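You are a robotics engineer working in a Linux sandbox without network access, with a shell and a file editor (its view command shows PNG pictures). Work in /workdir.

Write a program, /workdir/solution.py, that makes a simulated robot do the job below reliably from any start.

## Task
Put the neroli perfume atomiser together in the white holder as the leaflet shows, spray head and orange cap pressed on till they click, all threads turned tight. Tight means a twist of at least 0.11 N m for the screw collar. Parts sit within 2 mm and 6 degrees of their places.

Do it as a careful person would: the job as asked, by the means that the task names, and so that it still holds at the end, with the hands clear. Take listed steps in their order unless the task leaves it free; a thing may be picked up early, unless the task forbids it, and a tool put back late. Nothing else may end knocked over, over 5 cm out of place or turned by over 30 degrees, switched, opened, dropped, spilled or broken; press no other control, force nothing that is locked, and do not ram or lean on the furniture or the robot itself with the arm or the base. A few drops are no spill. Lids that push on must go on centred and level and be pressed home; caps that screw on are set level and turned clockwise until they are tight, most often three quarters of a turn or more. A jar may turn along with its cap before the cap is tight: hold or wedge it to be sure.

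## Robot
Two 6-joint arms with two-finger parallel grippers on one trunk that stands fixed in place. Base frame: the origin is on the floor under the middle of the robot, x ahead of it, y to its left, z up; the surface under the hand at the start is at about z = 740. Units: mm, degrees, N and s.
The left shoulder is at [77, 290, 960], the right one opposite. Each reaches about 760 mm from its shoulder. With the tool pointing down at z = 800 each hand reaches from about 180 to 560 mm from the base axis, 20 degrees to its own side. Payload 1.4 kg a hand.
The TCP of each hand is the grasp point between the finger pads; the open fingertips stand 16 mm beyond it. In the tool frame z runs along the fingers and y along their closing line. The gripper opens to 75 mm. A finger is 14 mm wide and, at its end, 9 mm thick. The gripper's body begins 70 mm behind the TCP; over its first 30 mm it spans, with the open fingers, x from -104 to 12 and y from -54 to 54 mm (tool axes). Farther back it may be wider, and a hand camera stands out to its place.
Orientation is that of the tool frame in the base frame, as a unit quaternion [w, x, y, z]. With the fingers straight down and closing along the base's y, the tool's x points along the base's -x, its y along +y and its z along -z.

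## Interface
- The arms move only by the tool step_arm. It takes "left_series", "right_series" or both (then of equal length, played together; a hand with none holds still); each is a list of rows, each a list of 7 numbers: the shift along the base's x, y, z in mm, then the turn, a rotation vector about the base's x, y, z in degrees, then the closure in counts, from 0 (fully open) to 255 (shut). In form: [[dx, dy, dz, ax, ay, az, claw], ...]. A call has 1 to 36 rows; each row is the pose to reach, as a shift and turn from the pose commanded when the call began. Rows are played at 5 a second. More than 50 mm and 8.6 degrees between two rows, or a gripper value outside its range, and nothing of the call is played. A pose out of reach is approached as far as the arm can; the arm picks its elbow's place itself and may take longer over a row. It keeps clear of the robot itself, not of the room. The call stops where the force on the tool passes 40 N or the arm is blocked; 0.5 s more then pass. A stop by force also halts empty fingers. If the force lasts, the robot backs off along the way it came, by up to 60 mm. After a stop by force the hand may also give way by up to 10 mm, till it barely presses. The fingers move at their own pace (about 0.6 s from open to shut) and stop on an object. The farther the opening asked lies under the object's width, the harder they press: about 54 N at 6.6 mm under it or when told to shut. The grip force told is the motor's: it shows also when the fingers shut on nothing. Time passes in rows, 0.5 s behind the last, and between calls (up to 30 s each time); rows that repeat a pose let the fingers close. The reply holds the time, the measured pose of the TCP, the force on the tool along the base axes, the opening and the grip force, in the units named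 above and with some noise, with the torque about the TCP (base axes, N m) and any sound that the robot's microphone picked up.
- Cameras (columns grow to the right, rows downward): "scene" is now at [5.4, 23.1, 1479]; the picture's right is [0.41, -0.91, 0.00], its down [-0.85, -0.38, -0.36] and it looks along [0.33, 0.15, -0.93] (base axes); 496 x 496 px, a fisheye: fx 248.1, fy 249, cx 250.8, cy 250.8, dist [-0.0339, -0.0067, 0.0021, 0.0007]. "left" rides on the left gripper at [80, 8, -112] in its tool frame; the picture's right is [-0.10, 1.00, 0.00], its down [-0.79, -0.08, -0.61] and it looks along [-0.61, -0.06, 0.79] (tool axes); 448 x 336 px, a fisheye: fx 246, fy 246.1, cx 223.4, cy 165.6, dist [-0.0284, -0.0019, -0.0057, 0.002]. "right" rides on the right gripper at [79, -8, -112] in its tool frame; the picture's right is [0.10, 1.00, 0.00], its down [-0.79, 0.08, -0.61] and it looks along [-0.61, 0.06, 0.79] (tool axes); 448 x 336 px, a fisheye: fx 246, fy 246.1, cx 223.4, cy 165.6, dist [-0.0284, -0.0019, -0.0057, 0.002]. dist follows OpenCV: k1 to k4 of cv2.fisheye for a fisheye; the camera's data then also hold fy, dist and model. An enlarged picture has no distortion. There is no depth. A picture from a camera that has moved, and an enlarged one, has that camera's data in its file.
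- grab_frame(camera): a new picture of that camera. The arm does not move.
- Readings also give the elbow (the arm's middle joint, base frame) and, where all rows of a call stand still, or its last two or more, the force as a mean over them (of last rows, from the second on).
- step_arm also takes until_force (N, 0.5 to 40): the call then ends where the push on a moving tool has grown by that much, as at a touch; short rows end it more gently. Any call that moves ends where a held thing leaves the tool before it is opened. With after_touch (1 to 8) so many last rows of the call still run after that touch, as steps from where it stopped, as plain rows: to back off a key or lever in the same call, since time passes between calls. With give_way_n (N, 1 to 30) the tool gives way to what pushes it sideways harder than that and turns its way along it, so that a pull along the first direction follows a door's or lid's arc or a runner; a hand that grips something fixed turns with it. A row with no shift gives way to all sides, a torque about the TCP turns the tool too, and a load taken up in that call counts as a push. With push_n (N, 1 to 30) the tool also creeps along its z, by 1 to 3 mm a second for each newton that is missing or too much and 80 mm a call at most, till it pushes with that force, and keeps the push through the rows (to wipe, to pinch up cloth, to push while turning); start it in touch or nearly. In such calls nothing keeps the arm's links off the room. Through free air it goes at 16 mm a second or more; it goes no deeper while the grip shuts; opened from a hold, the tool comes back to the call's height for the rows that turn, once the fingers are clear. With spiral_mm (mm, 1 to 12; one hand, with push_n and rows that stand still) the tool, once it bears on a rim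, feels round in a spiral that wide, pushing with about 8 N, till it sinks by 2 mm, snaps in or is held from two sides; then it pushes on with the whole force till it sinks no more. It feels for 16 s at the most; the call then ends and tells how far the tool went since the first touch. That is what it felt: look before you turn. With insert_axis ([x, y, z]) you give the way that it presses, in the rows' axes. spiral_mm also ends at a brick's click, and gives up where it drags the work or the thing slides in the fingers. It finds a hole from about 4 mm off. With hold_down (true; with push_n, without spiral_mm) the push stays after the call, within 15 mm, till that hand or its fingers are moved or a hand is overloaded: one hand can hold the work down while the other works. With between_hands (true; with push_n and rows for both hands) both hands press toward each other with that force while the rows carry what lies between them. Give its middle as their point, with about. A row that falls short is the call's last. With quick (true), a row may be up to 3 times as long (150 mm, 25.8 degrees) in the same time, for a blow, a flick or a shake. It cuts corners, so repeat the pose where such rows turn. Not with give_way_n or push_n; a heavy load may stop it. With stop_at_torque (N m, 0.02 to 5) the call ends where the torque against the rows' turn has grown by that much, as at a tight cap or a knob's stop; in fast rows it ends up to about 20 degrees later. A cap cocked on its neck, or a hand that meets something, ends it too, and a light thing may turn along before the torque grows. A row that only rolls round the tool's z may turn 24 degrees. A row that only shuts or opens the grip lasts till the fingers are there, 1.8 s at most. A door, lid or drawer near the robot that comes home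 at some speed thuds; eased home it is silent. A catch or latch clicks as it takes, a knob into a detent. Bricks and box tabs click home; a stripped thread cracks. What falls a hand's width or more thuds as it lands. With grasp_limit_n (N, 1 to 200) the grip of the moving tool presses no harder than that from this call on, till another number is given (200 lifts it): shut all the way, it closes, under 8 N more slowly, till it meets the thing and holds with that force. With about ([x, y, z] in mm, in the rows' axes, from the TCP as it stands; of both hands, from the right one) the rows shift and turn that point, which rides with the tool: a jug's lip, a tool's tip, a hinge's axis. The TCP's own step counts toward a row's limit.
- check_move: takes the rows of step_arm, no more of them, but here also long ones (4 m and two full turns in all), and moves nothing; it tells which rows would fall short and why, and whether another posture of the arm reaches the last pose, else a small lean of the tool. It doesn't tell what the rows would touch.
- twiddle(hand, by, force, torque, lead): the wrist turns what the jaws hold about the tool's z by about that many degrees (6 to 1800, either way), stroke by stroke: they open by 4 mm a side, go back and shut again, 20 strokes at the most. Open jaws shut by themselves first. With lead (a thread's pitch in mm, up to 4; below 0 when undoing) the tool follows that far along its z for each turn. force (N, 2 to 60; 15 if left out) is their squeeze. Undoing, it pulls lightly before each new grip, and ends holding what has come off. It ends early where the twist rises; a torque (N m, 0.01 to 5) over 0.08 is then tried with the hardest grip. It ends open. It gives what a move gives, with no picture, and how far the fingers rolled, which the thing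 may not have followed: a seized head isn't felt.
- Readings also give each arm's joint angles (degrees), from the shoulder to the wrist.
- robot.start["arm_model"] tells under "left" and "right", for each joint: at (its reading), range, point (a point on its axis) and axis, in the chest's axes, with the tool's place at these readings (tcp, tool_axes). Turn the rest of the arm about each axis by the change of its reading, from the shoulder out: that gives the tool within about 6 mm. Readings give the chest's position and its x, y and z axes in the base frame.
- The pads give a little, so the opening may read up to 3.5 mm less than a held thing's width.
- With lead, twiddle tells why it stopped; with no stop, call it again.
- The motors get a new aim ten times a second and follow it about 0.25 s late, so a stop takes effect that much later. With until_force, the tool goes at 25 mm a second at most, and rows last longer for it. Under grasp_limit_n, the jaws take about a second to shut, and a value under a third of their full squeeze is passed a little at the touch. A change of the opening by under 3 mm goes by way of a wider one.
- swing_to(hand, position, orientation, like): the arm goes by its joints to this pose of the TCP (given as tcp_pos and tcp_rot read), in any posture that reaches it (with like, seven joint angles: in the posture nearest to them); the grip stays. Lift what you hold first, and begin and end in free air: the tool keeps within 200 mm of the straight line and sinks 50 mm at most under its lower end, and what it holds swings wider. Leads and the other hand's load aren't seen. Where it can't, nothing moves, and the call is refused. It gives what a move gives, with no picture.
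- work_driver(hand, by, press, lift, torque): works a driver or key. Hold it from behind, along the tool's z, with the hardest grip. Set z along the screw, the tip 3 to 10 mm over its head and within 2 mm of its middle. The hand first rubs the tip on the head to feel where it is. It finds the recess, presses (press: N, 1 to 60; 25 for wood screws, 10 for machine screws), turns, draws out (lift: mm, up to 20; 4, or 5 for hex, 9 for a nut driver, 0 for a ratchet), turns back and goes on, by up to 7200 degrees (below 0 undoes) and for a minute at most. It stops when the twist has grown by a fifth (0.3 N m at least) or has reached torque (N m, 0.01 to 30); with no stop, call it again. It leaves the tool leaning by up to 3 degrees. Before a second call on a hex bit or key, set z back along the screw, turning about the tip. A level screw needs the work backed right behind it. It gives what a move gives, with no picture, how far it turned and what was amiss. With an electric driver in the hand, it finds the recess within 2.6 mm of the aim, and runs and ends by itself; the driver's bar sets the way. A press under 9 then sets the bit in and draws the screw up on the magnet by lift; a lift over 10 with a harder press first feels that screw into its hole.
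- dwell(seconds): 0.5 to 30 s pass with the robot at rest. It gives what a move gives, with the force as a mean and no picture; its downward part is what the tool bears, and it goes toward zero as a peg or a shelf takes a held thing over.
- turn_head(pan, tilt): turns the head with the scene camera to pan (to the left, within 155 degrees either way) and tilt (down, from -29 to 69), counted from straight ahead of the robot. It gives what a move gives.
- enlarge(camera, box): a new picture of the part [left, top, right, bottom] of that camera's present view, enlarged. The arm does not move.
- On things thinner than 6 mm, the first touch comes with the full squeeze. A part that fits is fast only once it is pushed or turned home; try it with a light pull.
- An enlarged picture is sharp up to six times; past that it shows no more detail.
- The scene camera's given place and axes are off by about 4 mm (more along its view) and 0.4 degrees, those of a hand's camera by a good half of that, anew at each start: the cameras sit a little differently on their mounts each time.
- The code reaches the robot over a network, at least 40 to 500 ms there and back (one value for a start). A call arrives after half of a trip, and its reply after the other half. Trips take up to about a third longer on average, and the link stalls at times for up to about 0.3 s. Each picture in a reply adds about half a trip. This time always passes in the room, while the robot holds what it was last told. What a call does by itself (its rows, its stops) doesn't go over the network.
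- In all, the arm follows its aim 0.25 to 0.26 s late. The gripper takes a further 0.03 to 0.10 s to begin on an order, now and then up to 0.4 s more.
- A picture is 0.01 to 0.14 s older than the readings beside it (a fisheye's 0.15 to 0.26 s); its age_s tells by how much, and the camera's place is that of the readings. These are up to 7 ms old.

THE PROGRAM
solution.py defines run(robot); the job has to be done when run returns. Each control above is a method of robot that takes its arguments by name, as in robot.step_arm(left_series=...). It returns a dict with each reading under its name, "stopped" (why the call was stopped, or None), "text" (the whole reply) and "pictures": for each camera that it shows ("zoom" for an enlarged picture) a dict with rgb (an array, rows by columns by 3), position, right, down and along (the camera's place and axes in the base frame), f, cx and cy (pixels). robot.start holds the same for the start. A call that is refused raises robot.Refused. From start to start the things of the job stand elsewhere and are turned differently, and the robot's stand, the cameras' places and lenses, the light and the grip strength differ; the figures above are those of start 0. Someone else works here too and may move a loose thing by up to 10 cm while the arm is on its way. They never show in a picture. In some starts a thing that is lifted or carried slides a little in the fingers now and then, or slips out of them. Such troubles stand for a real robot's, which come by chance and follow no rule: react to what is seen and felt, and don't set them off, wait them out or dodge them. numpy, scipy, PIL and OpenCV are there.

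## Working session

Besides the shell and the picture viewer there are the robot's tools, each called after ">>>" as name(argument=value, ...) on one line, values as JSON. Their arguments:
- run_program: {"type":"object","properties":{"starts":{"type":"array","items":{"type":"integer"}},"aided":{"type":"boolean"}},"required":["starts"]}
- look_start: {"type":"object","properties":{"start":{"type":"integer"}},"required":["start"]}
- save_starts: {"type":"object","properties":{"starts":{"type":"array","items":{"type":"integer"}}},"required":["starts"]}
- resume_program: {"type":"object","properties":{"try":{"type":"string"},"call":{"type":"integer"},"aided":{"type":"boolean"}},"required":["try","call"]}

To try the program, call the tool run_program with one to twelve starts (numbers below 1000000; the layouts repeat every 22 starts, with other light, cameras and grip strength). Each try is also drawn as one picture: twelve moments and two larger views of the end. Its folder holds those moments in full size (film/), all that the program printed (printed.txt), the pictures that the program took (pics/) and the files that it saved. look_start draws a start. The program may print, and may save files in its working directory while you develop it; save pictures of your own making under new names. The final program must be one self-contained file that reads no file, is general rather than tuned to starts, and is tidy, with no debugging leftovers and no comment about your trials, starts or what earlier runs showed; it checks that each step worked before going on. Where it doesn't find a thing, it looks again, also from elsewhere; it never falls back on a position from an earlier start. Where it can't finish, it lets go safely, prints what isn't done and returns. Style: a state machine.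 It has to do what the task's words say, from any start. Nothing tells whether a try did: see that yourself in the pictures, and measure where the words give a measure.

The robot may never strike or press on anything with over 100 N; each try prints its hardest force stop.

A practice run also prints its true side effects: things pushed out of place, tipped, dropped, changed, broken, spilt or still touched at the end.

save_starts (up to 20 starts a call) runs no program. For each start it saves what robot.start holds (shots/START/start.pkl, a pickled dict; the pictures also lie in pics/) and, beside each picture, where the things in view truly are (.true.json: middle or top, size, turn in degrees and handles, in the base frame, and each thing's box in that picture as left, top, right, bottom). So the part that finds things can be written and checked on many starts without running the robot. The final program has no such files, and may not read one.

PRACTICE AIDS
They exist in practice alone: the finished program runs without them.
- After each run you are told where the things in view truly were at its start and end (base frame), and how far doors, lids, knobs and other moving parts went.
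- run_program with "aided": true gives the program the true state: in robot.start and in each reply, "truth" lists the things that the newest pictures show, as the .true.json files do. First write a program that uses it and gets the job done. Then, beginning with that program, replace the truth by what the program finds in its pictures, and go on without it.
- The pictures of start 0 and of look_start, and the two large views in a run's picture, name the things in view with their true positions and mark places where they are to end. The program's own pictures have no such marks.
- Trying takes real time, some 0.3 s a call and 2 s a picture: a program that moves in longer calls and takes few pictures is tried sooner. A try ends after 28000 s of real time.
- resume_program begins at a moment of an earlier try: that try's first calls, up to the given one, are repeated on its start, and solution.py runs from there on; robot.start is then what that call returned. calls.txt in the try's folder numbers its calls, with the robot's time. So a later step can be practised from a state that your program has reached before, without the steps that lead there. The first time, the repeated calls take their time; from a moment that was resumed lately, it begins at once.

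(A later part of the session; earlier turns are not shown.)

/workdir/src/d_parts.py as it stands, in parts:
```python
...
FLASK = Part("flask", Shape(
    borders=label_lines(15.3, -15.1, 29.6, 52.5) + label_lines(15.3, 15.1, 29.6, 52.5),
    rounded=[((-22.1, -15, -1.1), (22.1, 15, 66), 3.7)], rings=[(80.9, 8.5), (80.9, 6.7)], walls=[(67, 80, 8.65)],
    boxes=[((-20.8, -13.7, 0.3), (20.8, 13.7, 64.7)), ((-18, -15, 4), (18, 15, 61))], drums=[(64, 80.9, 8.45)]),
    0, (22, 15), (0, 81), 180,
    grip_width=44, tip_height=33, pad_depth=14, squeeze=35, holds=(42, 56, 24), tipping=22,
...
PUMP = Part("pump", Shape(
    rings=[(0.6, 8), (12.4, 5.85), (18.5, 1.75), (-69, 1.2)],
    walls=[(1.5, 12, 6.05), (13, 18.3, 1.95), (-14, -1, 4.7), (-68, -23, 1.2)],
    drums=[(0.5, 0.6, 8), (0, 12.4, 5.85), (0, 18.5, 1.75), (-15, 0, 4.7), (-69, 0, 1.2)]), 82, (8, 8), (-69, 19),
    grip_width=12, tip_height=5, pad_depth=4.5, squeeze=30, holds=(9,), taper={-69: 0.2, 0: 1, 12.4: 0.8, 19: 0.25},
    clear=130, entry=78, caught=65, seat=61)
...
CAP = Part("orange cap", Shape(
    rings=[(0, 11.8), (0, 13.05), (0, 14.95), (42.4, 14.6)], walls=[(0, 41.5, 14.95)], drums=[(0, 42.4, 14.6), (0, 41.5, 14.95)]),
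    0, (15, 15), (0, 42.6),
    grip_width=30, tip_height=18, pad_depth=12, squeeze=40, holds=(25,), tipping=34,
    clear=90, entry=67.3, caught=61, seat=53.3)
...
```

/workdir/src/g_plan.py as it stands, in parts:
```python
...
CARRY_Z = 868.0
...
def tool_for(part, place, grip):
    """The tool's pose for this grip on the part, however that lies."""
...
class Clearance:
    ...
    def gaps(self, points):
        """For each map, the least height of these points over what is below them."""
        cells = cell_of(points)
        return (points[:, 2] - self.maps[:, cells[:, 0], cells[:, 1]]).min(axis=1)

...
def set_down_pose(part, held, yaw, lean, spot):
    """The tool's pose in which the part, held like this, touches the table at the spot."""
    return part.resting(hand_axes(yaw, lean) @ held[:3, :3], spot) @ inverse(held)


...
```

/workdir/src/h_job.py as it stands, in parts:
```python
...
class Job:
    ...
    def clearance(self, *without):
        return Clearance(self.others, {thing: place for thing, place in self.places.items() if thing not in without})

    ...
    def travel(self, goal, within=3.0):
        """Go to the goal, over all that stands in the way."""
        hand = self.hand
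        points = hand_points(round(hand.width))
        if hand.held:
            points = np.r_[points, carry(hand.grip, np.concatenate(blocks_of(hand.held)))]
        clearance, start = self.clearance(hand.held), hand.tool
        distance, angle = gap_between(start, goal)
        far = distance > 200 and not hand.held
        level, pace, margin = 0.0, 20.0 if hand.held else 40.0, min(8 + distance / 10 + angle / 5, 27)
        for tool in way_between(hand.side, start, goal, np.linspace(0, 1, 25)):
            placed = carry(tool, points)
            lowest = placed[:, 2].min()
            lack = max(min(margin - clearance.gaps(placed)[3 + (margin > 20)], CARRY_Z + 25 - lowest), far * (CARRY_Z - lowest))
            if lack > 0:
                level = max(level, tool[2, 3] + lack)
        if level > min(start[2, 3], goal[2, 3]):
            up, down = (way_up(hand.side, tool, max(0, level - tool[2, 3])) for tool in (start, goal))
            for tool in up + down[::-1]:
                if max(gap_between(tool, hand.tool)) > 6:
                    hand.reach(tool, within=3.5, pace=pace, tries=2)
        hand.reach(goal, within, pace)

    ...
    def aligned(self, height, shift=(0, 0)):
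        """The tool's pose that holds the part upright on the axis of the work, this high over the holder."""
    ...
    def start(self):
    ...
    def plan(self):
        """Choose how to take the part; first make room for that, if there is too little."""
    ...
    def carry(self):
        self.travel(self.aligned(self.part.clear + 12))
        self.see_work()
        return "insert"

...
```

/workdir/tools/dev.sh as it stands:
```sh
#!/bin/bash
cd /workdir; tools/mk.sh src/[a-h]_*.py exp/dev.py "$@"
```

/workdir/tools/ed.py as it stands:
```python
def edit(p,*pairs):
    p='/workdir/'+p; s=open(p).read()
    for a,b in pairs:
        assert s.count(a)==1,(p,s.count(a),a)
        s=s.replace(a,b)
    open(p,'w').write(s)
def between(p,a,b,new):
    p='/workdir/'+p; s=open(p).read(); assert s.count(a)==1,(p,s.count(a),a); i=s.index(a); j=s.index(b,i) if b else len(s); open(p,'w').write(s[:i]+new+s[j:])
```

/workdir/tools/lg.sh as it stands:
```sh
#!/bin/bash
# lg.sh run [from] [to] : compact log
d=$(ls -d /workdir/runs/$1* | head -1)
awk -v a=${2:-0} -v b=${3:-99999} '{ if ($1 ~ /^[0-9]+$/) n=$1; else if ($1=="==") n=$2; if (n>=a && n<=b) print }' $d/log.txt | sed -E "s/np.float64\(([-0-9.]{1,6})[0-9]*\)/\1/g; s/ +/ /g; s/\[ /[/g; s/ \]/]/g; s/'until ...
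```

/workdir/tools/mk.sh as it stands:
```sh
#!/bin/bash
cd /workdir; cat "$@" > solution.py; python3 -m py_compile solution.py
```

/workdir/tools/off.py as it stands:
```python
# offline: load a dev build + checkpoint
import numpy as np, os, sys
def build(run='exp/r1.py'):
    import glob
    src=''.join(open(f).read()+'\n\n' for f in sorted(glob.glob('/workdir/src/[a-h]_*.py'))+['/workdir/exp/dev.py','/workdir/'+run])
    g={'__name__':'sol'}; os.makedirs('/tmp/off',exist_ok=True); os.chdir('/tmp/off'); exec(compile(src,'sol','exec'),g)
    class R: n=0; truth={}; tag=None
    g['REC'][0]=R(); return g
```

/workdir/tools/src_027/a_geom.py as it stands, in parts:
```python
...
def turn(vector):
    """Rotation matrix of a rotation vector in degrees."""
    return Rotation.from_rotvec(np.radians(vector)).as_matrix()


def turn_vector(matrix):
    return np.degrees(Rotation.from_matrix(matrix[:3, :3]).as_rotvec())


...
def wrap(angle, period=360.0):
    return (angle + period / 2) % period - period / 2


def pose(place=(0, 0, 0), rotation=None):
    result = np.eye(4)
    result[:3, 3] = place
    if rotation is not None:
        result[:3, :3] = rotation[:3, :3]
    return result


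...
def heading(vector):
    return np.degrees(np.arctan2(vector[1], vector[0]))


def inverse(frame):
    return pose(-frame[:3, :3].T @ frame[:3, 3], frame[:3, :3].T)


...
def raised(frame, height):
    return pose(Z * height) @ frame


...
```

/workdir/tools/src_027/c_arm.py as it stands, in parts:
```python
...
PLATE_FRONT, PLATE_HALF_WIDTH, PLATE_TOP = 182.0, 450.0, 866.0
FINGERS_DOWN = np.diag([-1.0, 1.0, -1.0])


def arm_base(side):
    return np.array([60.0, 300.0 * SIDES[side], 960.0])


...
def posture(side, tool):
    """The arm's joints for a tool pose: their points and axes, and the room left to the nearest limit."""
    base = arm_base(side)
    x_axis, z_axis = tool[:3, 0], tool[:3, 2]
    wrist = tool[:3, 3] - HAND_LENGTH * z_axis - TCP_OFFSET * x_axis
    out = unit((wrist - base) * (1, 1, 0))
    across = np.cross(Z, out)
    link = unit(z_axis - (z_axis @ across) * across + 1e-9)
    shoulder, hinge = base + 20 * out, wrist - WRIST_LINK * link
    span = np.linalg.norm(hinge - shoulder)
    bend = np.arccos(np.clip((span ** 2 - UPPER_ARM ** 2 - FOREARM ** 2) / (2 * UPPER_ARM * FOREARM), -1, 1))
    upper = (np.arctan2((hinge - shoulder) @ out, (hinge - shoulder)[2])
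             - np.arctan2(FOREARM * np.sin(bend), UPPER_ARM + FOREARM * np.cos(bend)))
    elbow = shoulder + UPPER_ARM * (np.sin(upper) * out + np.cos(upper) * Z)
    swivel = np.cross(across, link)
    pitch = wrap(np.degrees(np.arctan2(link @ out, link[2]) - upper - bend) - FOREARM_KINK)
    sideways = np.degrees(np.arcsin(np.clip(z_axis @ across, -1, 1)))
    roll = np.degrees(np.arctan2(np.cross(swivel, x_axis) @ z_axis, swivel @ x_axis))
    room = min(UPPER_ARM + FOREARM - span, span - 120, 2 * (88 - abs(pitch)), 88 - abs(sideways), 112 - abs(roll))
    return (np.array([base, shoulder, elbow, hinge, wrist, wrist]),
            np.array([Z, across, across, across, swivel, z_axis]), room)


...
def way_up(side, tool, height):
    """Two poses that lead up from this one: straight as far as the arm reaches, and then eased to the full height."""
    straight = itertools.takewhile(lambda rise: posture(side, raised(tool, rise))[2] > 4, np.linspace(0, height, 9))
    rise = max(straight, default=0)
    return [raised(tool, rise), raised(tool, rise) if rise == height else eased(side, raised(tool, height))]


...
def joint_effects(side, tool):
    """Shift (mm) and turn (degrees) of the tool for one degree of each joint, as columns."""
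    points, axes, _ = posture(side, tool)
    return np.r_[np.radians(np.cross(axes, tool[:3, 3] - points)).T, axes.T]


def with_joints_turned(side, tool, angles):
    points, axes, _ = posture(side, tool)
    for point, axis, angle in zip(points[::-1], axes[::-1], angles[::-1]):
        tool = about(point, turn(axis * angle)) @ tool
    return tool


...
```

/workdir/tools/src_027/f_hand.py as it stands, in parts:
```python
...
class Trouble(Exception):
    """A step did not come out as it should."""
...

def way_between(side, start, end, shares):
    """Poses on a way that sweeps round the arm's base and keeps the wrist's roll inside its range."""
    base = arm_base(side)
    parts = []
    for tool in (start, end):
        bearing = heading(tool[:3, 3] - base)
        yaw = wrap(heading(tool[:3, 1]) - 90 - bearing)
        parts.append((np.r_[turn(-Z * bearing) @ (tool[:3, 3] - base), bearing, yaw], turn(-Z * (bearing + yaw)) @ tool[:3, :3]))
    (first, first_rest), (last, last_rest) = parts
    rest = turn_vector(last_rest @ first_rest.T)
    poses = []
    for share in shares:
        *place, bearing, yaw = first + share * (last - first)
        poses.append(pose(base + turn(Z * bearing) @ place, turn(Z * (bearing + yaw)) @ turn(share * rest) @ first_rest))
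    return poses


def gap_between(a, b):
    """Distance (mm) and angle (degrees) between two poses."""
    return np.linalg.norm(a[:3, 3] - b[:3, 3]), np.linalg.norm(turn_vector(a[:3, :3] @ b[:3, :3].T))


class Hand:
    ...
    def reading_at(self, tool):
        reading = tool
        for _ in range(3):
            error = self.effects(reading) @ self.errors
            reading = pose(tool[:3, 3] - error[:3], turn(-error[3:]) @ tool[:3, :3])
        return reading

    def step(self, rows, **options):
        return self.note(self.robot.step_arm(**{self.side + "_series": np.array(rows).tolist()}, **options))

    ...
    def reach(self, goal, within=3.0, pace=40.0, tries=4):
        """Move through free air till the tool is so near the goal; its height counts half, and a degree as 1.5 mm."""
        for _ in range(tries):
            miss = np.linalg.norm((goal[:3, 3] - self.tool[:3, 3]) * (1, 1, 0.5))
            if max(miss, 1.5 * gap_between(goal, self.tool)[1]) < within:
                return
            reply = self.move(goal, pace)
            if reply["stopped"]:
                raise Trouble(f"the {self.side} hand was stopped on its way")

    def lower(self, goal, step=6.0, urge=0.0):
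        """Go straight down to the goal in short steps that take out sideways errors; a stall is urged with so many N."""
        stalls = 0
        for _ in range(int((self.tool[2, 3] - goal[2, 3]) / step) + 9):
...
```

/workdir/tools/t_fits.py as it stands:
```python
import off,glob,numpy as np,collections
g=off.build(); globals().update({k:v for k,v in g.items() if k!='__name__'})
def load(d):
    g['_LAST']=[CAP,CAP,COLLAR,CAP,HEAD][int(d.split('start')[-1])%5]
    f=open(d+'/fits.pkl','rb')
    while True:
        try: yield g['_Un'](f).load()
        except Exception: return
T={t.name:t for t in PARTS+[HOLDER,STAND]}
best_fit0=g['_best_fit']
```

```bash
cd /workdir; tools/lg.sh 034_start303 373 374 | cut -c130-620; grep -l "out of reach" runs/02[89]*/log.txt runs/03*/log.txt | while read f; do echo $f $(grep -c "out of reach" $f); done; tools/py - <<'E'
from t_fits import *
import glob,pickle
d='/workdir/runs/034_start303'; g['_LAST']=CAP
job=g['restore'](d+'/ck_353_plan.pk'); job.take_up=lambda h:None; g['log']=lambda *a:None
job.plan(); c=job.choice; print(c[2:],c.cost); hand=c.hand; place=job.places[PUMP]
tool=tool_for(PUMP,place,c.grip); hand.grip=inverse(tool)@place; job.hand=hand
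goal=job.aligned(142); start=raised(tool,185)
for s,t in zip(np.linspace(0,1,11),way_between('right',start,goal,np.linspace(0,1,11))):
    p,a,room=posture('right',t); print(round(s,1),t[:3,3].round(),t[:3,2].round(2),round(room,1),'span',np.linalg.norm(p[3]-p[1]).round())
print(posture('right',job.aligned(61))[2],posture('right',hand.reading_at(goal))[2])
E
```

```text
ut of reach, approached as far as the arm can: row 20 (row 20: joint 4 at its end (1 is at the shoulder); short by 4.0 mm and 6.0 degrees)
t of reach, approached as far as the arm can: row 3 (row 3: joint 4 at its end (1 is at the shoulder); short by 4.0 mm and 4.0 degrees)
runs/033_start118/log.txt 16
runs/033_start123/log.txt 36
runs/033_start188/log.txt 57
runs/033_start189/log.txt 37
runs/033_start190/log.txt 11
runs/034_start303/log.txt 106
(Grip(yaw=180, lean=51, shallow=False, hold=0), 280, np.float64(-35.006683618658315), None) 27.680994412688694
0.0 [421. -37. 943.] [ 0.   0.8 -0.6] 43.1 span 389.0
0.1 [431. -32. 941.] [ 0.2  0.6 -0.7] 60.3 span 389.0
0.2 [441. -28. 940.] [ 0.3  0.5 -0.8] 75.6 span 412.0
0.3 [451. -24. 938.] [ 0.3  0.3 -0.9] 65.5 span 451.0
0.4 [461. -20. 937.] [ 0.3  0.1 -1. ] 21.2 span 495.0
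0.5 [471. -16. 935.] [ 0.1  0.  -1. ] -19.5 span 536.0
0.6 [481. -12. 934.] [-0.  0. -1.] -49.2 span 565.0
0.7 [491.  -8. 932.] [-0.1  0.1 -1. ] -63.2 span 579.0
0.8 [501.  -4. 931.] [-0.2  0.2 -0.9] -59.1 span 575.0
0.9 [512.  -0. 929.] [-0.2  0.4 -0.9] -35.9 span 552.0
1.0 [522.   3. 928.] [-0.1  0.6 -0.8] 6.5 span 510.0
10.176811713894864 2.1677796247344077
```

```bash
cd /workdir; tools/lg.sh 034_start303 245 254 | cut -c1-165 | tail -11; tools/lg.sh 034_start303 281 288 | cut -c1-165| tail -6; tools/py tools/nar.py 034_start217 255 345 | cut -c1-230 | head -20;  tools/lg.sh 034_start217 268 279 | cut -c1-165| tail -12
```

```text
 248 r 2x[1.1 2.6 -4.1 0.4 -0.3 0.1 153.] {uf: 12} -> [453.5 161.7 765.] F[1.6 2.6 -0.6] T[0.0, 0.01, -0.03] w29.9 g0.1
 249 r 2x[-1.9 -0.6 -2.2 -0.1 0.1 -0.1 153.] {uf: 12} -> [452.1 161.5 762.6] F[0.7 1.2 1.2] T[-0.01, 0.03, -0.01] w29.9 g0.1
at grasp [-1.6 0.7 0.3 -0.3 -0.1 -0.1]
 250 r 3x[0. 0. 0. 0. 0. 0. 255.] {'grasp_limit_n': 30} -> [452.2 161.4 762.4] F[-0.2 0.6 0.9] T[-0.01, 0.03, -0.01] w13.8 g26.5
 251 r 2x[1. 1.3 13.9 0.2 -0.3 0.1 255.] -> [450.8 158.5 765.8] F[1.3 1.3 -1.6] T[0.04, 0.0, 0.0] w13.8 g26.4
 252 r 2x[0.6 2.2 8.2 0.6 -0.4 -0. 255.] -> [451.4 162.2 775.4] F[-1.3 -2.3 -0.5] T[0.02, 0.0, 0.03] w13.8 g26.3
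 253 fit pump s=0.78 n=320 d=[-3.1 0.1 -1.1 -0.8 -2.8 -0.] sig=[2.8 0.8 2.8 1.2 4. 1.2] f=786 dist=141
== 253 set_down pump t=793 rss=327 cpu=75
 254 r 2x[1.2 0.5 28.5 0.1 -0. -0. 255.] -> [452.5 162.4 804.2] F[0.5 0.9 -0.8] T[0.0, -0.04, 0.01] w14.5 g0.4
TROUBLE the pump slipped in the fingers
== 254 regain pump t=795 rss=327 cpu=75
at grasp [0.3 0.7 -0.3 -0. -0.1 0.1]
 286 l 3x[0. 0. 0. 0. 0. 0. 255.] {'grasp_limit_n': 30} -> [443.3 139.4 765.1] F[-1. 0.5 0.1] T[0.0, 0.01, 0.01] w14.4 g27.3
 287 l 2x[1.9 -0.6 14.7 -0.3 -0.5 -0. 255.] -> [444.1 139.1 775.8] F[2.2 -1.7 -0.1] T[-0.02, 0.01, 0.02] w14.4 g27.2
 288 l 1x[-0.4 0.1 4.2 0.1 0.1 0.1 255.] -> [442.3 139.9 778.6] F[0.7 0.7 -0.6] T[0.01, -0.02, 0.01] w15.3 g0.8
TROUBLE the pump slipped in the fingers
== 288 regain pump t=908 rss=328 cpu=95
plan@257 | plan (18 'right' G(0 51 hold=0) 16.7 50 ([460. -180])) tilt 0.00
approach@258 grasp@264 set_down@272 | TROUBLE the spray head slipped in the fingers
regain@278 survey@283 | 292 loc (([464.8 -177.8 747]) 0 0) 0.92 ([473 -176 747] -151 0)
   292 likeliest of 9 in 1 views (([464.9 -177.8 747]) 0 0)
plan@292 | plan (2.1 'right' G(36 15 hold=0) 348 15 None) tilt 0.00
approach@293 | 295 loc (([463.2 -176.1 747]) 0 0) 0.75 ([473 -176 747] -151 0)
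   295 likeliest of 4 in 2 views (([463.2 -176.1 747]) 0 0)
grasp@300 carry@308 insert@313 judge@324 | inserted 0.05 [0 -0.30 80.2 0.10 -0.30 -92.2] pump [-0 -0.30]
press@326 | pressed 15 True
release@329 verify@333 | placed spray head 74.9
survey@335 | 340 loc (([390.2 -423.1 761.3]) 0 0) 0.87 ([400 -422 761] -59 0)
plan@344 | plan (1.9 'right' G(336 22 hold=0) 0 22 None) tilt 0.00
 approach@345
 271 r 1x[-0.6 0.1 2.8 -0.1 0.1 -0.2 255.] -> [732.5 -305. 766.2] F[2.6 -0.9 -0.8] T[-0.02, -0.02, 0.03] w13.4 g31.8
 272 fit spray head s=0.87 n=195 d=[-2.4 -0.2 2. -0.1 0.3 -0.] sig=[3. 0.9 2.7 1.2 4. 1.2] f=1319 dist=141
== 272 set_down spray head t=960 rss=315 cpu=66
 273 r 11x[-0. 1. 138.4 -0.2 -0.3 0.1 255.] -> [734.1 -305.4 910.8] F[-0.2 0.1 0.7] T[-0.01, 0.02, -0.02] w13.4 g32.4
 274 r 1x[-0.3 1.3 -10.7 -0.1 0.8 -0. 255.] -> [730.2 -301.9 889.9] F[-2.5 -0.4 1.] T[0.03, 0.01, 0.01] w13.4 g32.1
 275 r 1x[2.8 -3.4 11.6 0.1 -1.5 -0.1 255.] -> [734.4 -304.3 909.] F[1.2 0.8 -0.4] T[-0.03, -0.02, -0.01] w13.4 g32.6
 276 r 1x[-1.6 -0.1 -10.6 0. 1.1 0.1 255.] -> [733.3 -303.8 901.6] F[1.5 -0.7 -0.3] T[-0.01, 0.02, -0.03] w13.4 g32.0
 277 r 24x[-262.7 128.1 6.4 0.3 0.9 17.1 255.] -> [470.9 -177.4 903.3] F[0.2 0.7 -0.2] T[-0.03, 0.01, 0.0] w13.4 g32.0
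 278 r 10x[-3.1 -3.7 -134.2 -0.3 0.8 -0.1 255.] -> [467.5 -179.6 790.] F[-0.2 0.4 -1.] T[0.0, -0.05, -0.01] w0.0 g0.0 heard: thud stopped in row 10 (right hand): the
TROUBLE the spray head slipped in the fingers
== 278 regain spray head t=981 rss=315 cpu=66
 279 r 3x[0. 0. 0. 0. 0. 0. 207.4] -> [468.4 -179.3 790.7] F[-0.4 -0.1 -0.4] T[-0.01, 0.02, 0.02] w14.2 g0.1
```

```bash
cd /workdir; tools/py - <<'E'
from ed import *
edit('src/f_hand.py',
('''    """Poses on a way that sweeps round the arm's base and keeps the wrist's roll inside its range."""
''','''    """Poses on a way that sweeps round the arm's base, keeps the wrist's roll inside its range, and bows in to stay in reach."""
'''),
('''    poses = []
    for share in shares:
        *place, bearing, yaw = first + share * (last - first)
        poses.append(pose(base + turn(Z * bearing) @ place, turn(Z * (bearing + yaw)) @ turn(share * rest) @ first_rest))
    return poses
''','''
    def at(share, bow):
        *place, bearing, yaw = first + share * (last - first)
        place[0] -= bow * np.sin(np.pi * share)
        return pose(base + turn(Z * bearing) @ place, turn(Z * (bearing + yaw)) @ turn(share * rest) @ first_rest)

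    def room(bow):
        return min(8, *(posture(side, at(share, bow))[2] for share in np.linspace(0.15, 0.85, 6)))
    bow = max(range(0, 151, 15), key=room) if gap_between(start, end)[1] > 25 and room(0) < 4 else 0
    return [at(share, bow) for share in shares]
'''),
('''                raise Trouble(f"the {self.side} hand was stopped on its way")
''','''                raise Trouble(f"the {self.side} hand was stopped on its way")
        distance, angle = gap_between(goal, self.tool)
        if max(distance, 2 * angle) > within + 30:
            raise Trouble(f"the {self.side} hand doesn't get to its place")
'''))
edit('src/h_job.py',
('''        for tool in way_between(hand.side, start, goal, np.linspace(0, 1, 25)):
            placed = carry(tool, points)
            lowest = placed[:, 2].min()
            lack = max(min(margin - clearance.gaps(placed)[3 + (margin > 20)], CARRY_Z + 25 - lowest), far * (CARRY_Z - lowest))
            if lack > 0:
                level = max(level, tool[2, 3] + lack)
        if level > min(start[2, 3], goal[2, 3]):
            up, down = (way_up(hand.side, tool, max(0, level - tool[2, 3])) for tool in (start, goal))
''','''        up, down = [start], [goal]
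        for _ in range(2):
            for tool in way_between(hand.side, up[-1], down[-1], np.linspace(0, 1, 25)):
                placed = carry(tool, points)
                lowest = placed[:, 2].min()
                lack = max(min(margin - clearance.gaps(placed)[3 + (margin > 20)], CARRY_Z + 25 - lowest), far * (CARRY_Z - lowest))
                if lack > 0:
                    level = max(level, tool[2, 3] + lack)
            up, down = (way_up(hand.side, tool, max(0, level - tool[2, 3])) for tool in (start, goal))
        if level > min(start[2, 3], goal[2, 3]):
'''))
E
tools/dev.sh exp/r1.py; tools/py - <<'E'
from t_fits import *
import glob,pickle,time
d='/workdir/runs/034_start303'; g['_LAST']=CAP
job=g['restore'](d+'/ck_353_plan.pk'); job.take_up=lambda h:None; g['log']=lambda *a:None
job.plan(); c=job.choice; hand=c.hand; place=job.places[PUMP]
tool=tool_for(PUMP,place,c.grip); hand.grip=inverse(tool)@place; job.hand=hand
goal=job.aligned(142); start=raised(tool,185)
t0=time.time(); w=way_between('right',start,goal,np.linspace(0,1,11)); print(time.time()-t0)
for s,t in zip(np.linspace(0,1,11),w):
    p,a,room=posture('right',t); print(round(s,1),t[:3,3].round(),t[:3,2].round(2),round(room,1),'span',np.linalg.norm(p[3]-p[1]).round())
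E
for r in 118 123 188 189 190; do echo $r; grep "out of reach" runs/033_start$r/log.txt | sed -e 's/^ *\([0-9]*\) \(.\) \([0-9]*\)x.*(row [0-9]*: \(.*\)/\1 \2 \3 \4/' | cut -c1-110 | awk 'NR%8==1'; done
```

```text
0.023984909057617188
0.0 [421. -37. 943.] [ 0.   0.8 -0.6] 43.1 span 389.0
0.1 [393. -59. 941.] [ 0.2  0.6 -0.7] 59.8 span 350.0
0.2 [369. -79. 940.] [ 0.3  0.5 -0.8] 75.3 span 339.0
0.3 [352. -94. 938.] [ 0.3  0.3 -0.9] 86.4 span 349.0
0.4 [ 344. -101.  937.] [ 0.3  0.1 -1. ] 73.6 span 373.0
0.5 [ 348. -101.  935.] [ 0.1  0.  -1. ] 50.9 span 404.0
0.6 [363. -92. 934.] [-0.  0. -1.] 30.0 span 437.0
0.7 [391. -76. 932.] [-0.1  0.1 -1. ] 12.2 span 469.0
0.8 [428. -53. 931.] [-0.2  0.2 -0.9] -0.9 span 495.0
0.9 [473. -26. 929.] [-0.2  0.4 -0.9] -4.3 span 510.0
1.0 [522.   3. 928.] [-0.1  0.6 -0.8] 6.5 span 510.0
118
154 l 24 the arm can't take that pose from this posture; short by 3.0 mm and 8.0 degrees)
162 l 18 the arm can't take that pose from this posture; short by 1.0 mm and 4.0 degrees)
123
144 l 24 the arm can't take that pose from this posture; short by 6.0 mm and 6.0 degrees)
152 l 21 the arm can't take that pose from this posture; short by 1.0 mm and 3.0 degrees)
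615 r 3 the arm can't take that pose from this posture; short by 9.0 mm and 0.0 degrees)
1124 l 22 the arm can't take that pose from this posture; short by 2.0 mm and 3.0 degrees)
1134 l 19 the arm can't take that pose from this posture; short by 2.0 mm and 5.0 degrees)
188
449 r 23 joint 4 at its end (1 is at the shoulder); short by 8.0 mm and 7.0 degrees)
459 r 10 joint 4 at its end (1 is at the shoulder); short by 5.0 mm and 4.0 degrees)
524 r 24 joint 4 at its end (1 is at the shoulder); short by 4.0 mm and 2.0 degrees)
532 r 24 joint 4 at its end (1 is at the shoulder); short by 4.0 mm and 2.0 degrees)
540 r 24 joint 4 at its end (1 is at the shoulder); short by 5.0 mm and 2.0 degrees)
548 r 24 joint 4 at its end (1 is at the shoulder); short by 5.0 mm and 2.0 degrees)
556 r 24 joint 4 at its end (1 is at the shoulder); short by 6.0 mm and 3.0 degrees)
564 r 19 joint 4 at its end (1 is at the shoulder); short by 9.0 mm and 4.0 degrees)
189
141 l 23 the arm is stretched; short by 8.0 mm and 7.0 degrees)
150 l 22 the arm can't take that pose from this posture; short by 2.0 mm and 4.0 degrees)
198 l 18 the arm can't take that pose from this posture; short by 1.0 mm and 4.0 degrees)
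207 l 12 joint 4 at its end (1 is at the shoulder); short by 4.0 mm and 4.0 degrees)
238 l 17 joint 4 at its end (1 is at the shoulder); short by 19.0 mm and 2.0 degrees)
190
152 l 24 the arm can't take that pose from this posture; short by 3.0 mm and 5.0 degrees)
160 l 18 the arm can't take that pose from this posture; short by 1.0 mm and 4.0 degrees)
```

```bash
cd /workdir; grep -n "posture(" src/*.py | cut -c1-150; tools/lg.sh 033_start118 150 176 | cut -c1-150 | awk 'NR<8 || NR%3==0'; tools/py tools/nar.py 033_start118 100 190 | cut -c1-200
```

```text
src/c_arm.py:20:def posture(side, tool):
src/c_arm.py:51:            if posture(side, options[-1])[2] > 10:
src/c_arm.py:53:    return max(options, key=lambda option: posture(side, option)[2])
src/c_arm.py:58:    straight = itertools.takewhile(lambda rise: posture(side, raised(tool, rise))[2] > 4, np.linspace(0, height, 9))
src/c_arm.py:66:    points = [arm_base(side) - 80 * Z, *posture(side, tool)[0][1:5], *carry(tool, [(-50, 0, -80), (50, 0, -100), (0, 0, -25)])]
src/c_arm.py:72:    points, axes, _ = posture(side, tool)
src/c_arm.py:77:    points, axes, _ = posture(side, tool)
src/f_hand.py:34:        return min(8, *(posture(side, at(share, bow))[2] for share in np.linspace(0.15, 0.85, 6)))
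src/g_plan.py:118:    room = min(posture(side, tool)[2] for tool in tools)
src/g_plan.py:335:        if posture(hand.side, hand.reading_at(tool))[2] < 14 or clearance.cost(tool, 40) > 10:
 150 l 2x[2.3 -2.5 7.3 -0.9 -0.5 -0.1 255.] -> [416.2 -180.4 786.4] F[-1.4 1.4 -1.7] T[0.02, -0.02, -0.02] w29.3 g36.7
 151 l 1x[-1.1 -1.1 1.2 -0.4 -0.1 -0.2 255.] -> [415.6 -182.2 789.2] F[0.7 -0.7 -1.1] T[0.0, 0.0, -0.02] w29.3 g37.0
 152 fit flask s=0.82 n=303 d=[1.3 0.4 0.5 0.2 0.5 0.2] sig=[4.1 1.2 2.8 1.2 4. 1.2] f=777 dist=186
== 152 set_down flask t=588 rss=324 cpu=67
 153 l 4x[0.6 0.4 45.3 0.1 -0.2 0.2 255.] -> [417.6 -182.5 832.3] F[1.1 -0.2 -2.6] T[0.0, -0.01, -0.01] w29.3 g37.0
 154 l 24x[-61.5 62.2 -15.4 42.6 68.8 89.3 255.] -> [387.8 -157.5 839.1] F[-0.6 1.6 -1.7] T[-0.02, 0.0, -0.02] w29.3 g36.6 left hand out of reach, app
 155 l 21x[-45.8 54.3 -11.5 -6.9 60.3 69.9 255.] -> [384.1 -152. 836.6] F[-0.2 -0.1 -1.9] T[-0.02, -0.02, -0.05] w29.3 g36.9 left hand out of reach, a
 157 l 20x[-38.7 44.2 -8.1 -8.6 56.2 67. 255.] -> [377. -141.9 830.] F[0.8 -0.4 -1.5] T[0.03, 0.03, -0.01] w29.3 g36.6 left hand out of reach, approac
 160 l 19x[-30.9 31.3 -4.6 -10.5 50.9 63.8 255.] -> [370.5 -131.4 827.6] F[0.2 0.3 -0.4] T[-0.03, 0.03, -0.03] w29.3 g36.9 left hand out of reach, app
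 163 fit flask s=0.70 n=300 d=[-0.1 -0.8 -0.1 -0.5 0.1 0.1] sig=[4.1 1.2 2.8 1.2 4. 1.2] f=772 dist=186
 166 l 16x[-24. 19.4 -2.6 -11.6 45.1 56.5 255.] {uf: 12} -> [361.8 -114.9 826.4] F[-0.3 -0.2 -0.8] T[0.02, 0.02, 0.0] w29.3 g37.0 left hand out of rea
 169 l 15x[-14.9 5.5 -1.1 -13.1 37.6 51.3 255.] {uf: 12} -> [356.4 -106.9 821.1] F[-0.1 0. -1.8] T[-0.01, -0.01, -0.03] w29.3 g37.0 left hand out of r
 171 l 3x[0. 0. 0. 0. 0. 0. 107.8] -> [358.7 -109.1 825.3] F[-1.3 0.8 -0.1] T[-0.04, -0.09, -0.01] w43.9 g0.1
 174 l 5x[-10.3 12.1 21.4 0.8 0.4 -0. 107.8] -> [350.3 -96.4 892.6] F[2.9 -3.4 0.1] T[0.01, 0.0, 0.0] w43.9 g0.0
 176 l 24x[-83.8 503.5 96.5 8.4 2.7 35. 107.8] -> [268.1 407.7 1008.4] F[0.2 0.9 0.8] T[0.02, -0.01, -0.01] w43.9 g0.0
survey@110 | 116 loc (([421.7 -178.7 763.5]) 93 91) 0.71 ([422 -178 762] 78 90)
   116 likeliest of 2 in 1 views (([421.7 -178.7 763.6]) 93 91)
plan@124 | plan (23 'left' G(180 51 hold=42) 45 -34 ([340. -100])) tilt 91.2
approach@128 | 131 loc (([423  -166  762.3]) 93 90) 0.73 ([422 -178 762] 78 90)
   131 likeliest of 2 in 2 views (([423  -166  762.3]) 93 90)
grasp@137 set_down@152 | set down (761.2 852.5) 37.2
survey@174 | 181 loc (([340.1 -96.3 762.8]) -11 91) 0.58 ([327 -92 762] 158 90)
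   181 likeliest of 8 in 1 views (([323.7 -93  783.3]) -11 130)
plan@189 | plan (30.5 'right' G(0 -14 hold=42) 89 26.5 ([380. -220])) tilt 130.5
approach@190 | 193 loc (([336.5 -99.6 762.6]) -13 89) 0.63 ([327 -92 762] 158 90)
   193 likeliest of 12 in 2 views (([344.2 -100.7 763.3]) 167 91)
```

```bash
cd /workdir; tools/py - <<'E'
from ed import *
edit('src/c_arm.py',
('''FINGERS_DOWN = np.diag([-1.0, 1.0, -1.0])
''','''FINGERS_DOWN = np.diag([-1.0, 1.0, -1.0])

# The points, axes and angles of an arm's joints, and the room left to the nearest limit.
Posture = collections.namedtuple("Posture", "points axes room angles")
'''),
('''    """The arm's joints for a tool pose: their points and axes, and the room left to the nearest limit."""
''',''),
('''    return (np.array([base, shoulder, elbow, hinge, wrist, wrist]),
            np.array([Z, across, across, across, swivel, z_axis]), room)
''','''    return Posture(np.array([base, shoulder, elbow, hinge, wrist, wrist]), np.array([Z, across, across, across, swivel, z_axis]),
                   room, np.array([heading(out), np.degrees(upper), np.degrees(bend), pitch, -sideways, roll]))
'''),
("posture(side, options[-1])[2]","posture(side, options[-1]).room"),
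("posture(side, option)[2]","posture(side, option).room"),
("posture(side, raised(tool, rise))[2]","posture(side, raised(tool, rise)).room"),
("posture(side, tool)[0][1:5]","posture(side, tool).points[1:5]"),
('''columns."""
    points, axes, _ = posture(side, tool)''','''columns."""
    points, axes, *_ = posture(side, tool)'''),
('''    points, axes, _ = posture(side, tool)
    for point''','''    points, axes, *_ = posture(side, tool)
    for point'''))
edit('src/g_plan.py',("posture(side, tool)[2]","posture(side, tool).room"),("hand.reading_at(tool))[2]","hand.reading_at(tool)).room"))
between('src/f_hand.py','def way_between(','def gap_between(','''def sweep(side, start, end, shares):
    """Poses on a way that sweeps round the arm's base and keeps the wrist's roll inside its range."""
    base = arm_base(side)
    parts = []
    for tool in (start, end):
        bearing = heading(tool[:3, 3] - base)
        yaw = wrap(heading(tool[:3, 1]) - 90 - bearing)
        parts.append((np.r_[turn(-Z * bearing) @ (tool[:3, 3] - base), bearing, yaw], turn(-Z * (bearing + yaw)) @ tool[:3, :3]))
    (first, first_rest), (last, last_rest) = parts
    rest = turn_vector(last_rest @ first_rest.T)
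    poses = []
    for share in shares:
        *place, bearing, yaw = first + share * (last - first)
        poses.append(pose(base + turn(Z * bearing) @ place, turn(Z * (bearing + yaw)) @ turn(share * rest) @ first_rest))
    return poses


def way_between(side, start, end, shares):
    """Poses on the sweep from one pose to another; if that leaves the arm's reach, on the way that turns the joints evenly."""
    if gap_between(start, end)[1] > 15:
        first, *between, last = (posture(side, tool) for tool in sweep(side, start, end, np.linspace(0, 1, 9)))
        if min(first.room, last.room) > -2 and min(step.room for step in between) < min(3, first.room, last.room):
            return [with_joints_turned(side, start, share * (last.angles - first.angles)) for share in shares]
    return sweep(side, start, end, shares)


''')
E
sed -n '/^def way_between/,/^class Hand/p' src/f_hand.py | tail -12; tools/dev.sh exp/r1.py; tools/py - <<'E'
from t_fits import *
import glob,pickle,time
d='/workdir/runs/034_start303'; g['_LAST']=CAP
job=g['restore'](d+'/ck_353_plan.pk'); job.take_up=lambda h:None; g['log']=lambda *a:None
job.plan(); c=job.choice; hand=c.hand; place=job.places[PUMP]
tool=tool_for(PUMP,place,c.grip); hand.grip=inverse(tool)@place; job.hand=hand
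def show(side,start,goal):
    w=way_between(side,start,goal,np.linspace(0,1,7))
    for t in w:
        p=posture(side,t); print(t[:3,3].round(),t[:3,2].round(2),round(p.room,1),p.angles.round())
    print(gap_between(w[-1],goal))
show('right',raised(tool,185),job.aligned(142))
job=g['restore']('/workdir/runs/033_start118/ck_124_plan.pk'); job.take_up=lambda h:None
job.plan(); c=job.choice; place=job.places[FLASK]; tool=tool_for(FLASK,place,c.grip); print(c[2:])
show(c.hand.side,raised(tool,60),raised(set_down_pose(FLASK,inverse(tool)@place,c.yaw,c.lean,c.spot),40))
E
```

```text
        first, *between, last = (posture(side, tool) for tool in sweep(side, start, end, np.linspace(0, 1, 9)))
        if min(first.room, last.room) > -2 and min(step.room for step in between) < min(3, first.room, last.room):
            return [with_joints_turned(side, start, share * (last.angles - first.angles)) for share in shares]
    return sweep(side, start, end, shares)


def gap_between(a, b):
    """Distance (mm) and angle (degrees) between two poses."""
    return np.linalg.norm(a[:3, 3] - b[:3, 3]), np.linalg.norm(turn_vector(a[:3, :3] @ b[:3, :3].T))


class Hand:
[421. -37. 943.] [ 0.   0.8 -0.6] 43.1 [ 24.  21.  82.  35. -45. -54.]
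[427. -33. 942.] [-0.   0.8 -0.7] 44.9 [ 23.  28.  72.  43. -43. -28.]
[435. -25. 945.] [-0.   0.7 -0.7] 46.6 [ 23.  35.  61.  50. -41.  -2.]
[449. -14. 949.] [-0.   0.7 -0.7] 48.3 [ 22.  42.  50.  57. -40.  24.]
[469.  -3. 949.] [-0.1  0.6 -0.8] 30.4 [ 21.  50.  40.  64. -38.  50.]
[495.   4. 943.] [-0.1  0.6 -0.8] 16.3 [ 20.  57.  29.  71. -36.  76.]
[522.   3. 928.] [-0.1  0.6 -0.8] 6.5 [ 20.  64.  18.  78. -34. 102.]
(np.float64(4.095298881824611e-08), np.float64(1.4088912622593523e-08))
(Grip(yaw=180, lean=51, shallow=False, hold=42), np.float64(44.99202019855866), np.float64(-34.0), array([ 340., -100.]))
[ 422. -176.  825.] [ 0.  -0.8 -0.6] 57.6 [-46.  54.  59.  10.  30.  28.]
[ 399. -155.  812.] [-0.  -0.7 -0.7] 57.0 [-45.  55.  57.  19.  31.  10.]
[ 378. -138.  808.] [-0.1 -0.7 -0.8] 56.4 [-44.  56.  55.  27.  32.  -9.]
[ 361. -125.  810.] [-0.1 -0.6 -0.8] 55.4 [-43.  57.  54.  36.  32. -28.]
[ 349. -115.  816.] [-0.2 -0.5 -0.8] 52.0 [-42.  58.  52.  44.  33. -46.]
[ 342. -107.  822.] [-0.3 -0.5 -0.8] 47.2 [-41.  59.  50.  53.  33. -65.]
[341. -99. 826.] [-0.4 -0.4 -0.8] 28.5 [-40.  60.  48.  62.  34. -83.]
(np.float64(9.794714742519942e-08), np.float64(3.3730754664458616e-08))
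```

```bash
cd /workdir; tools/dev.sh exp/r4.py
```

```text
(no output)
```

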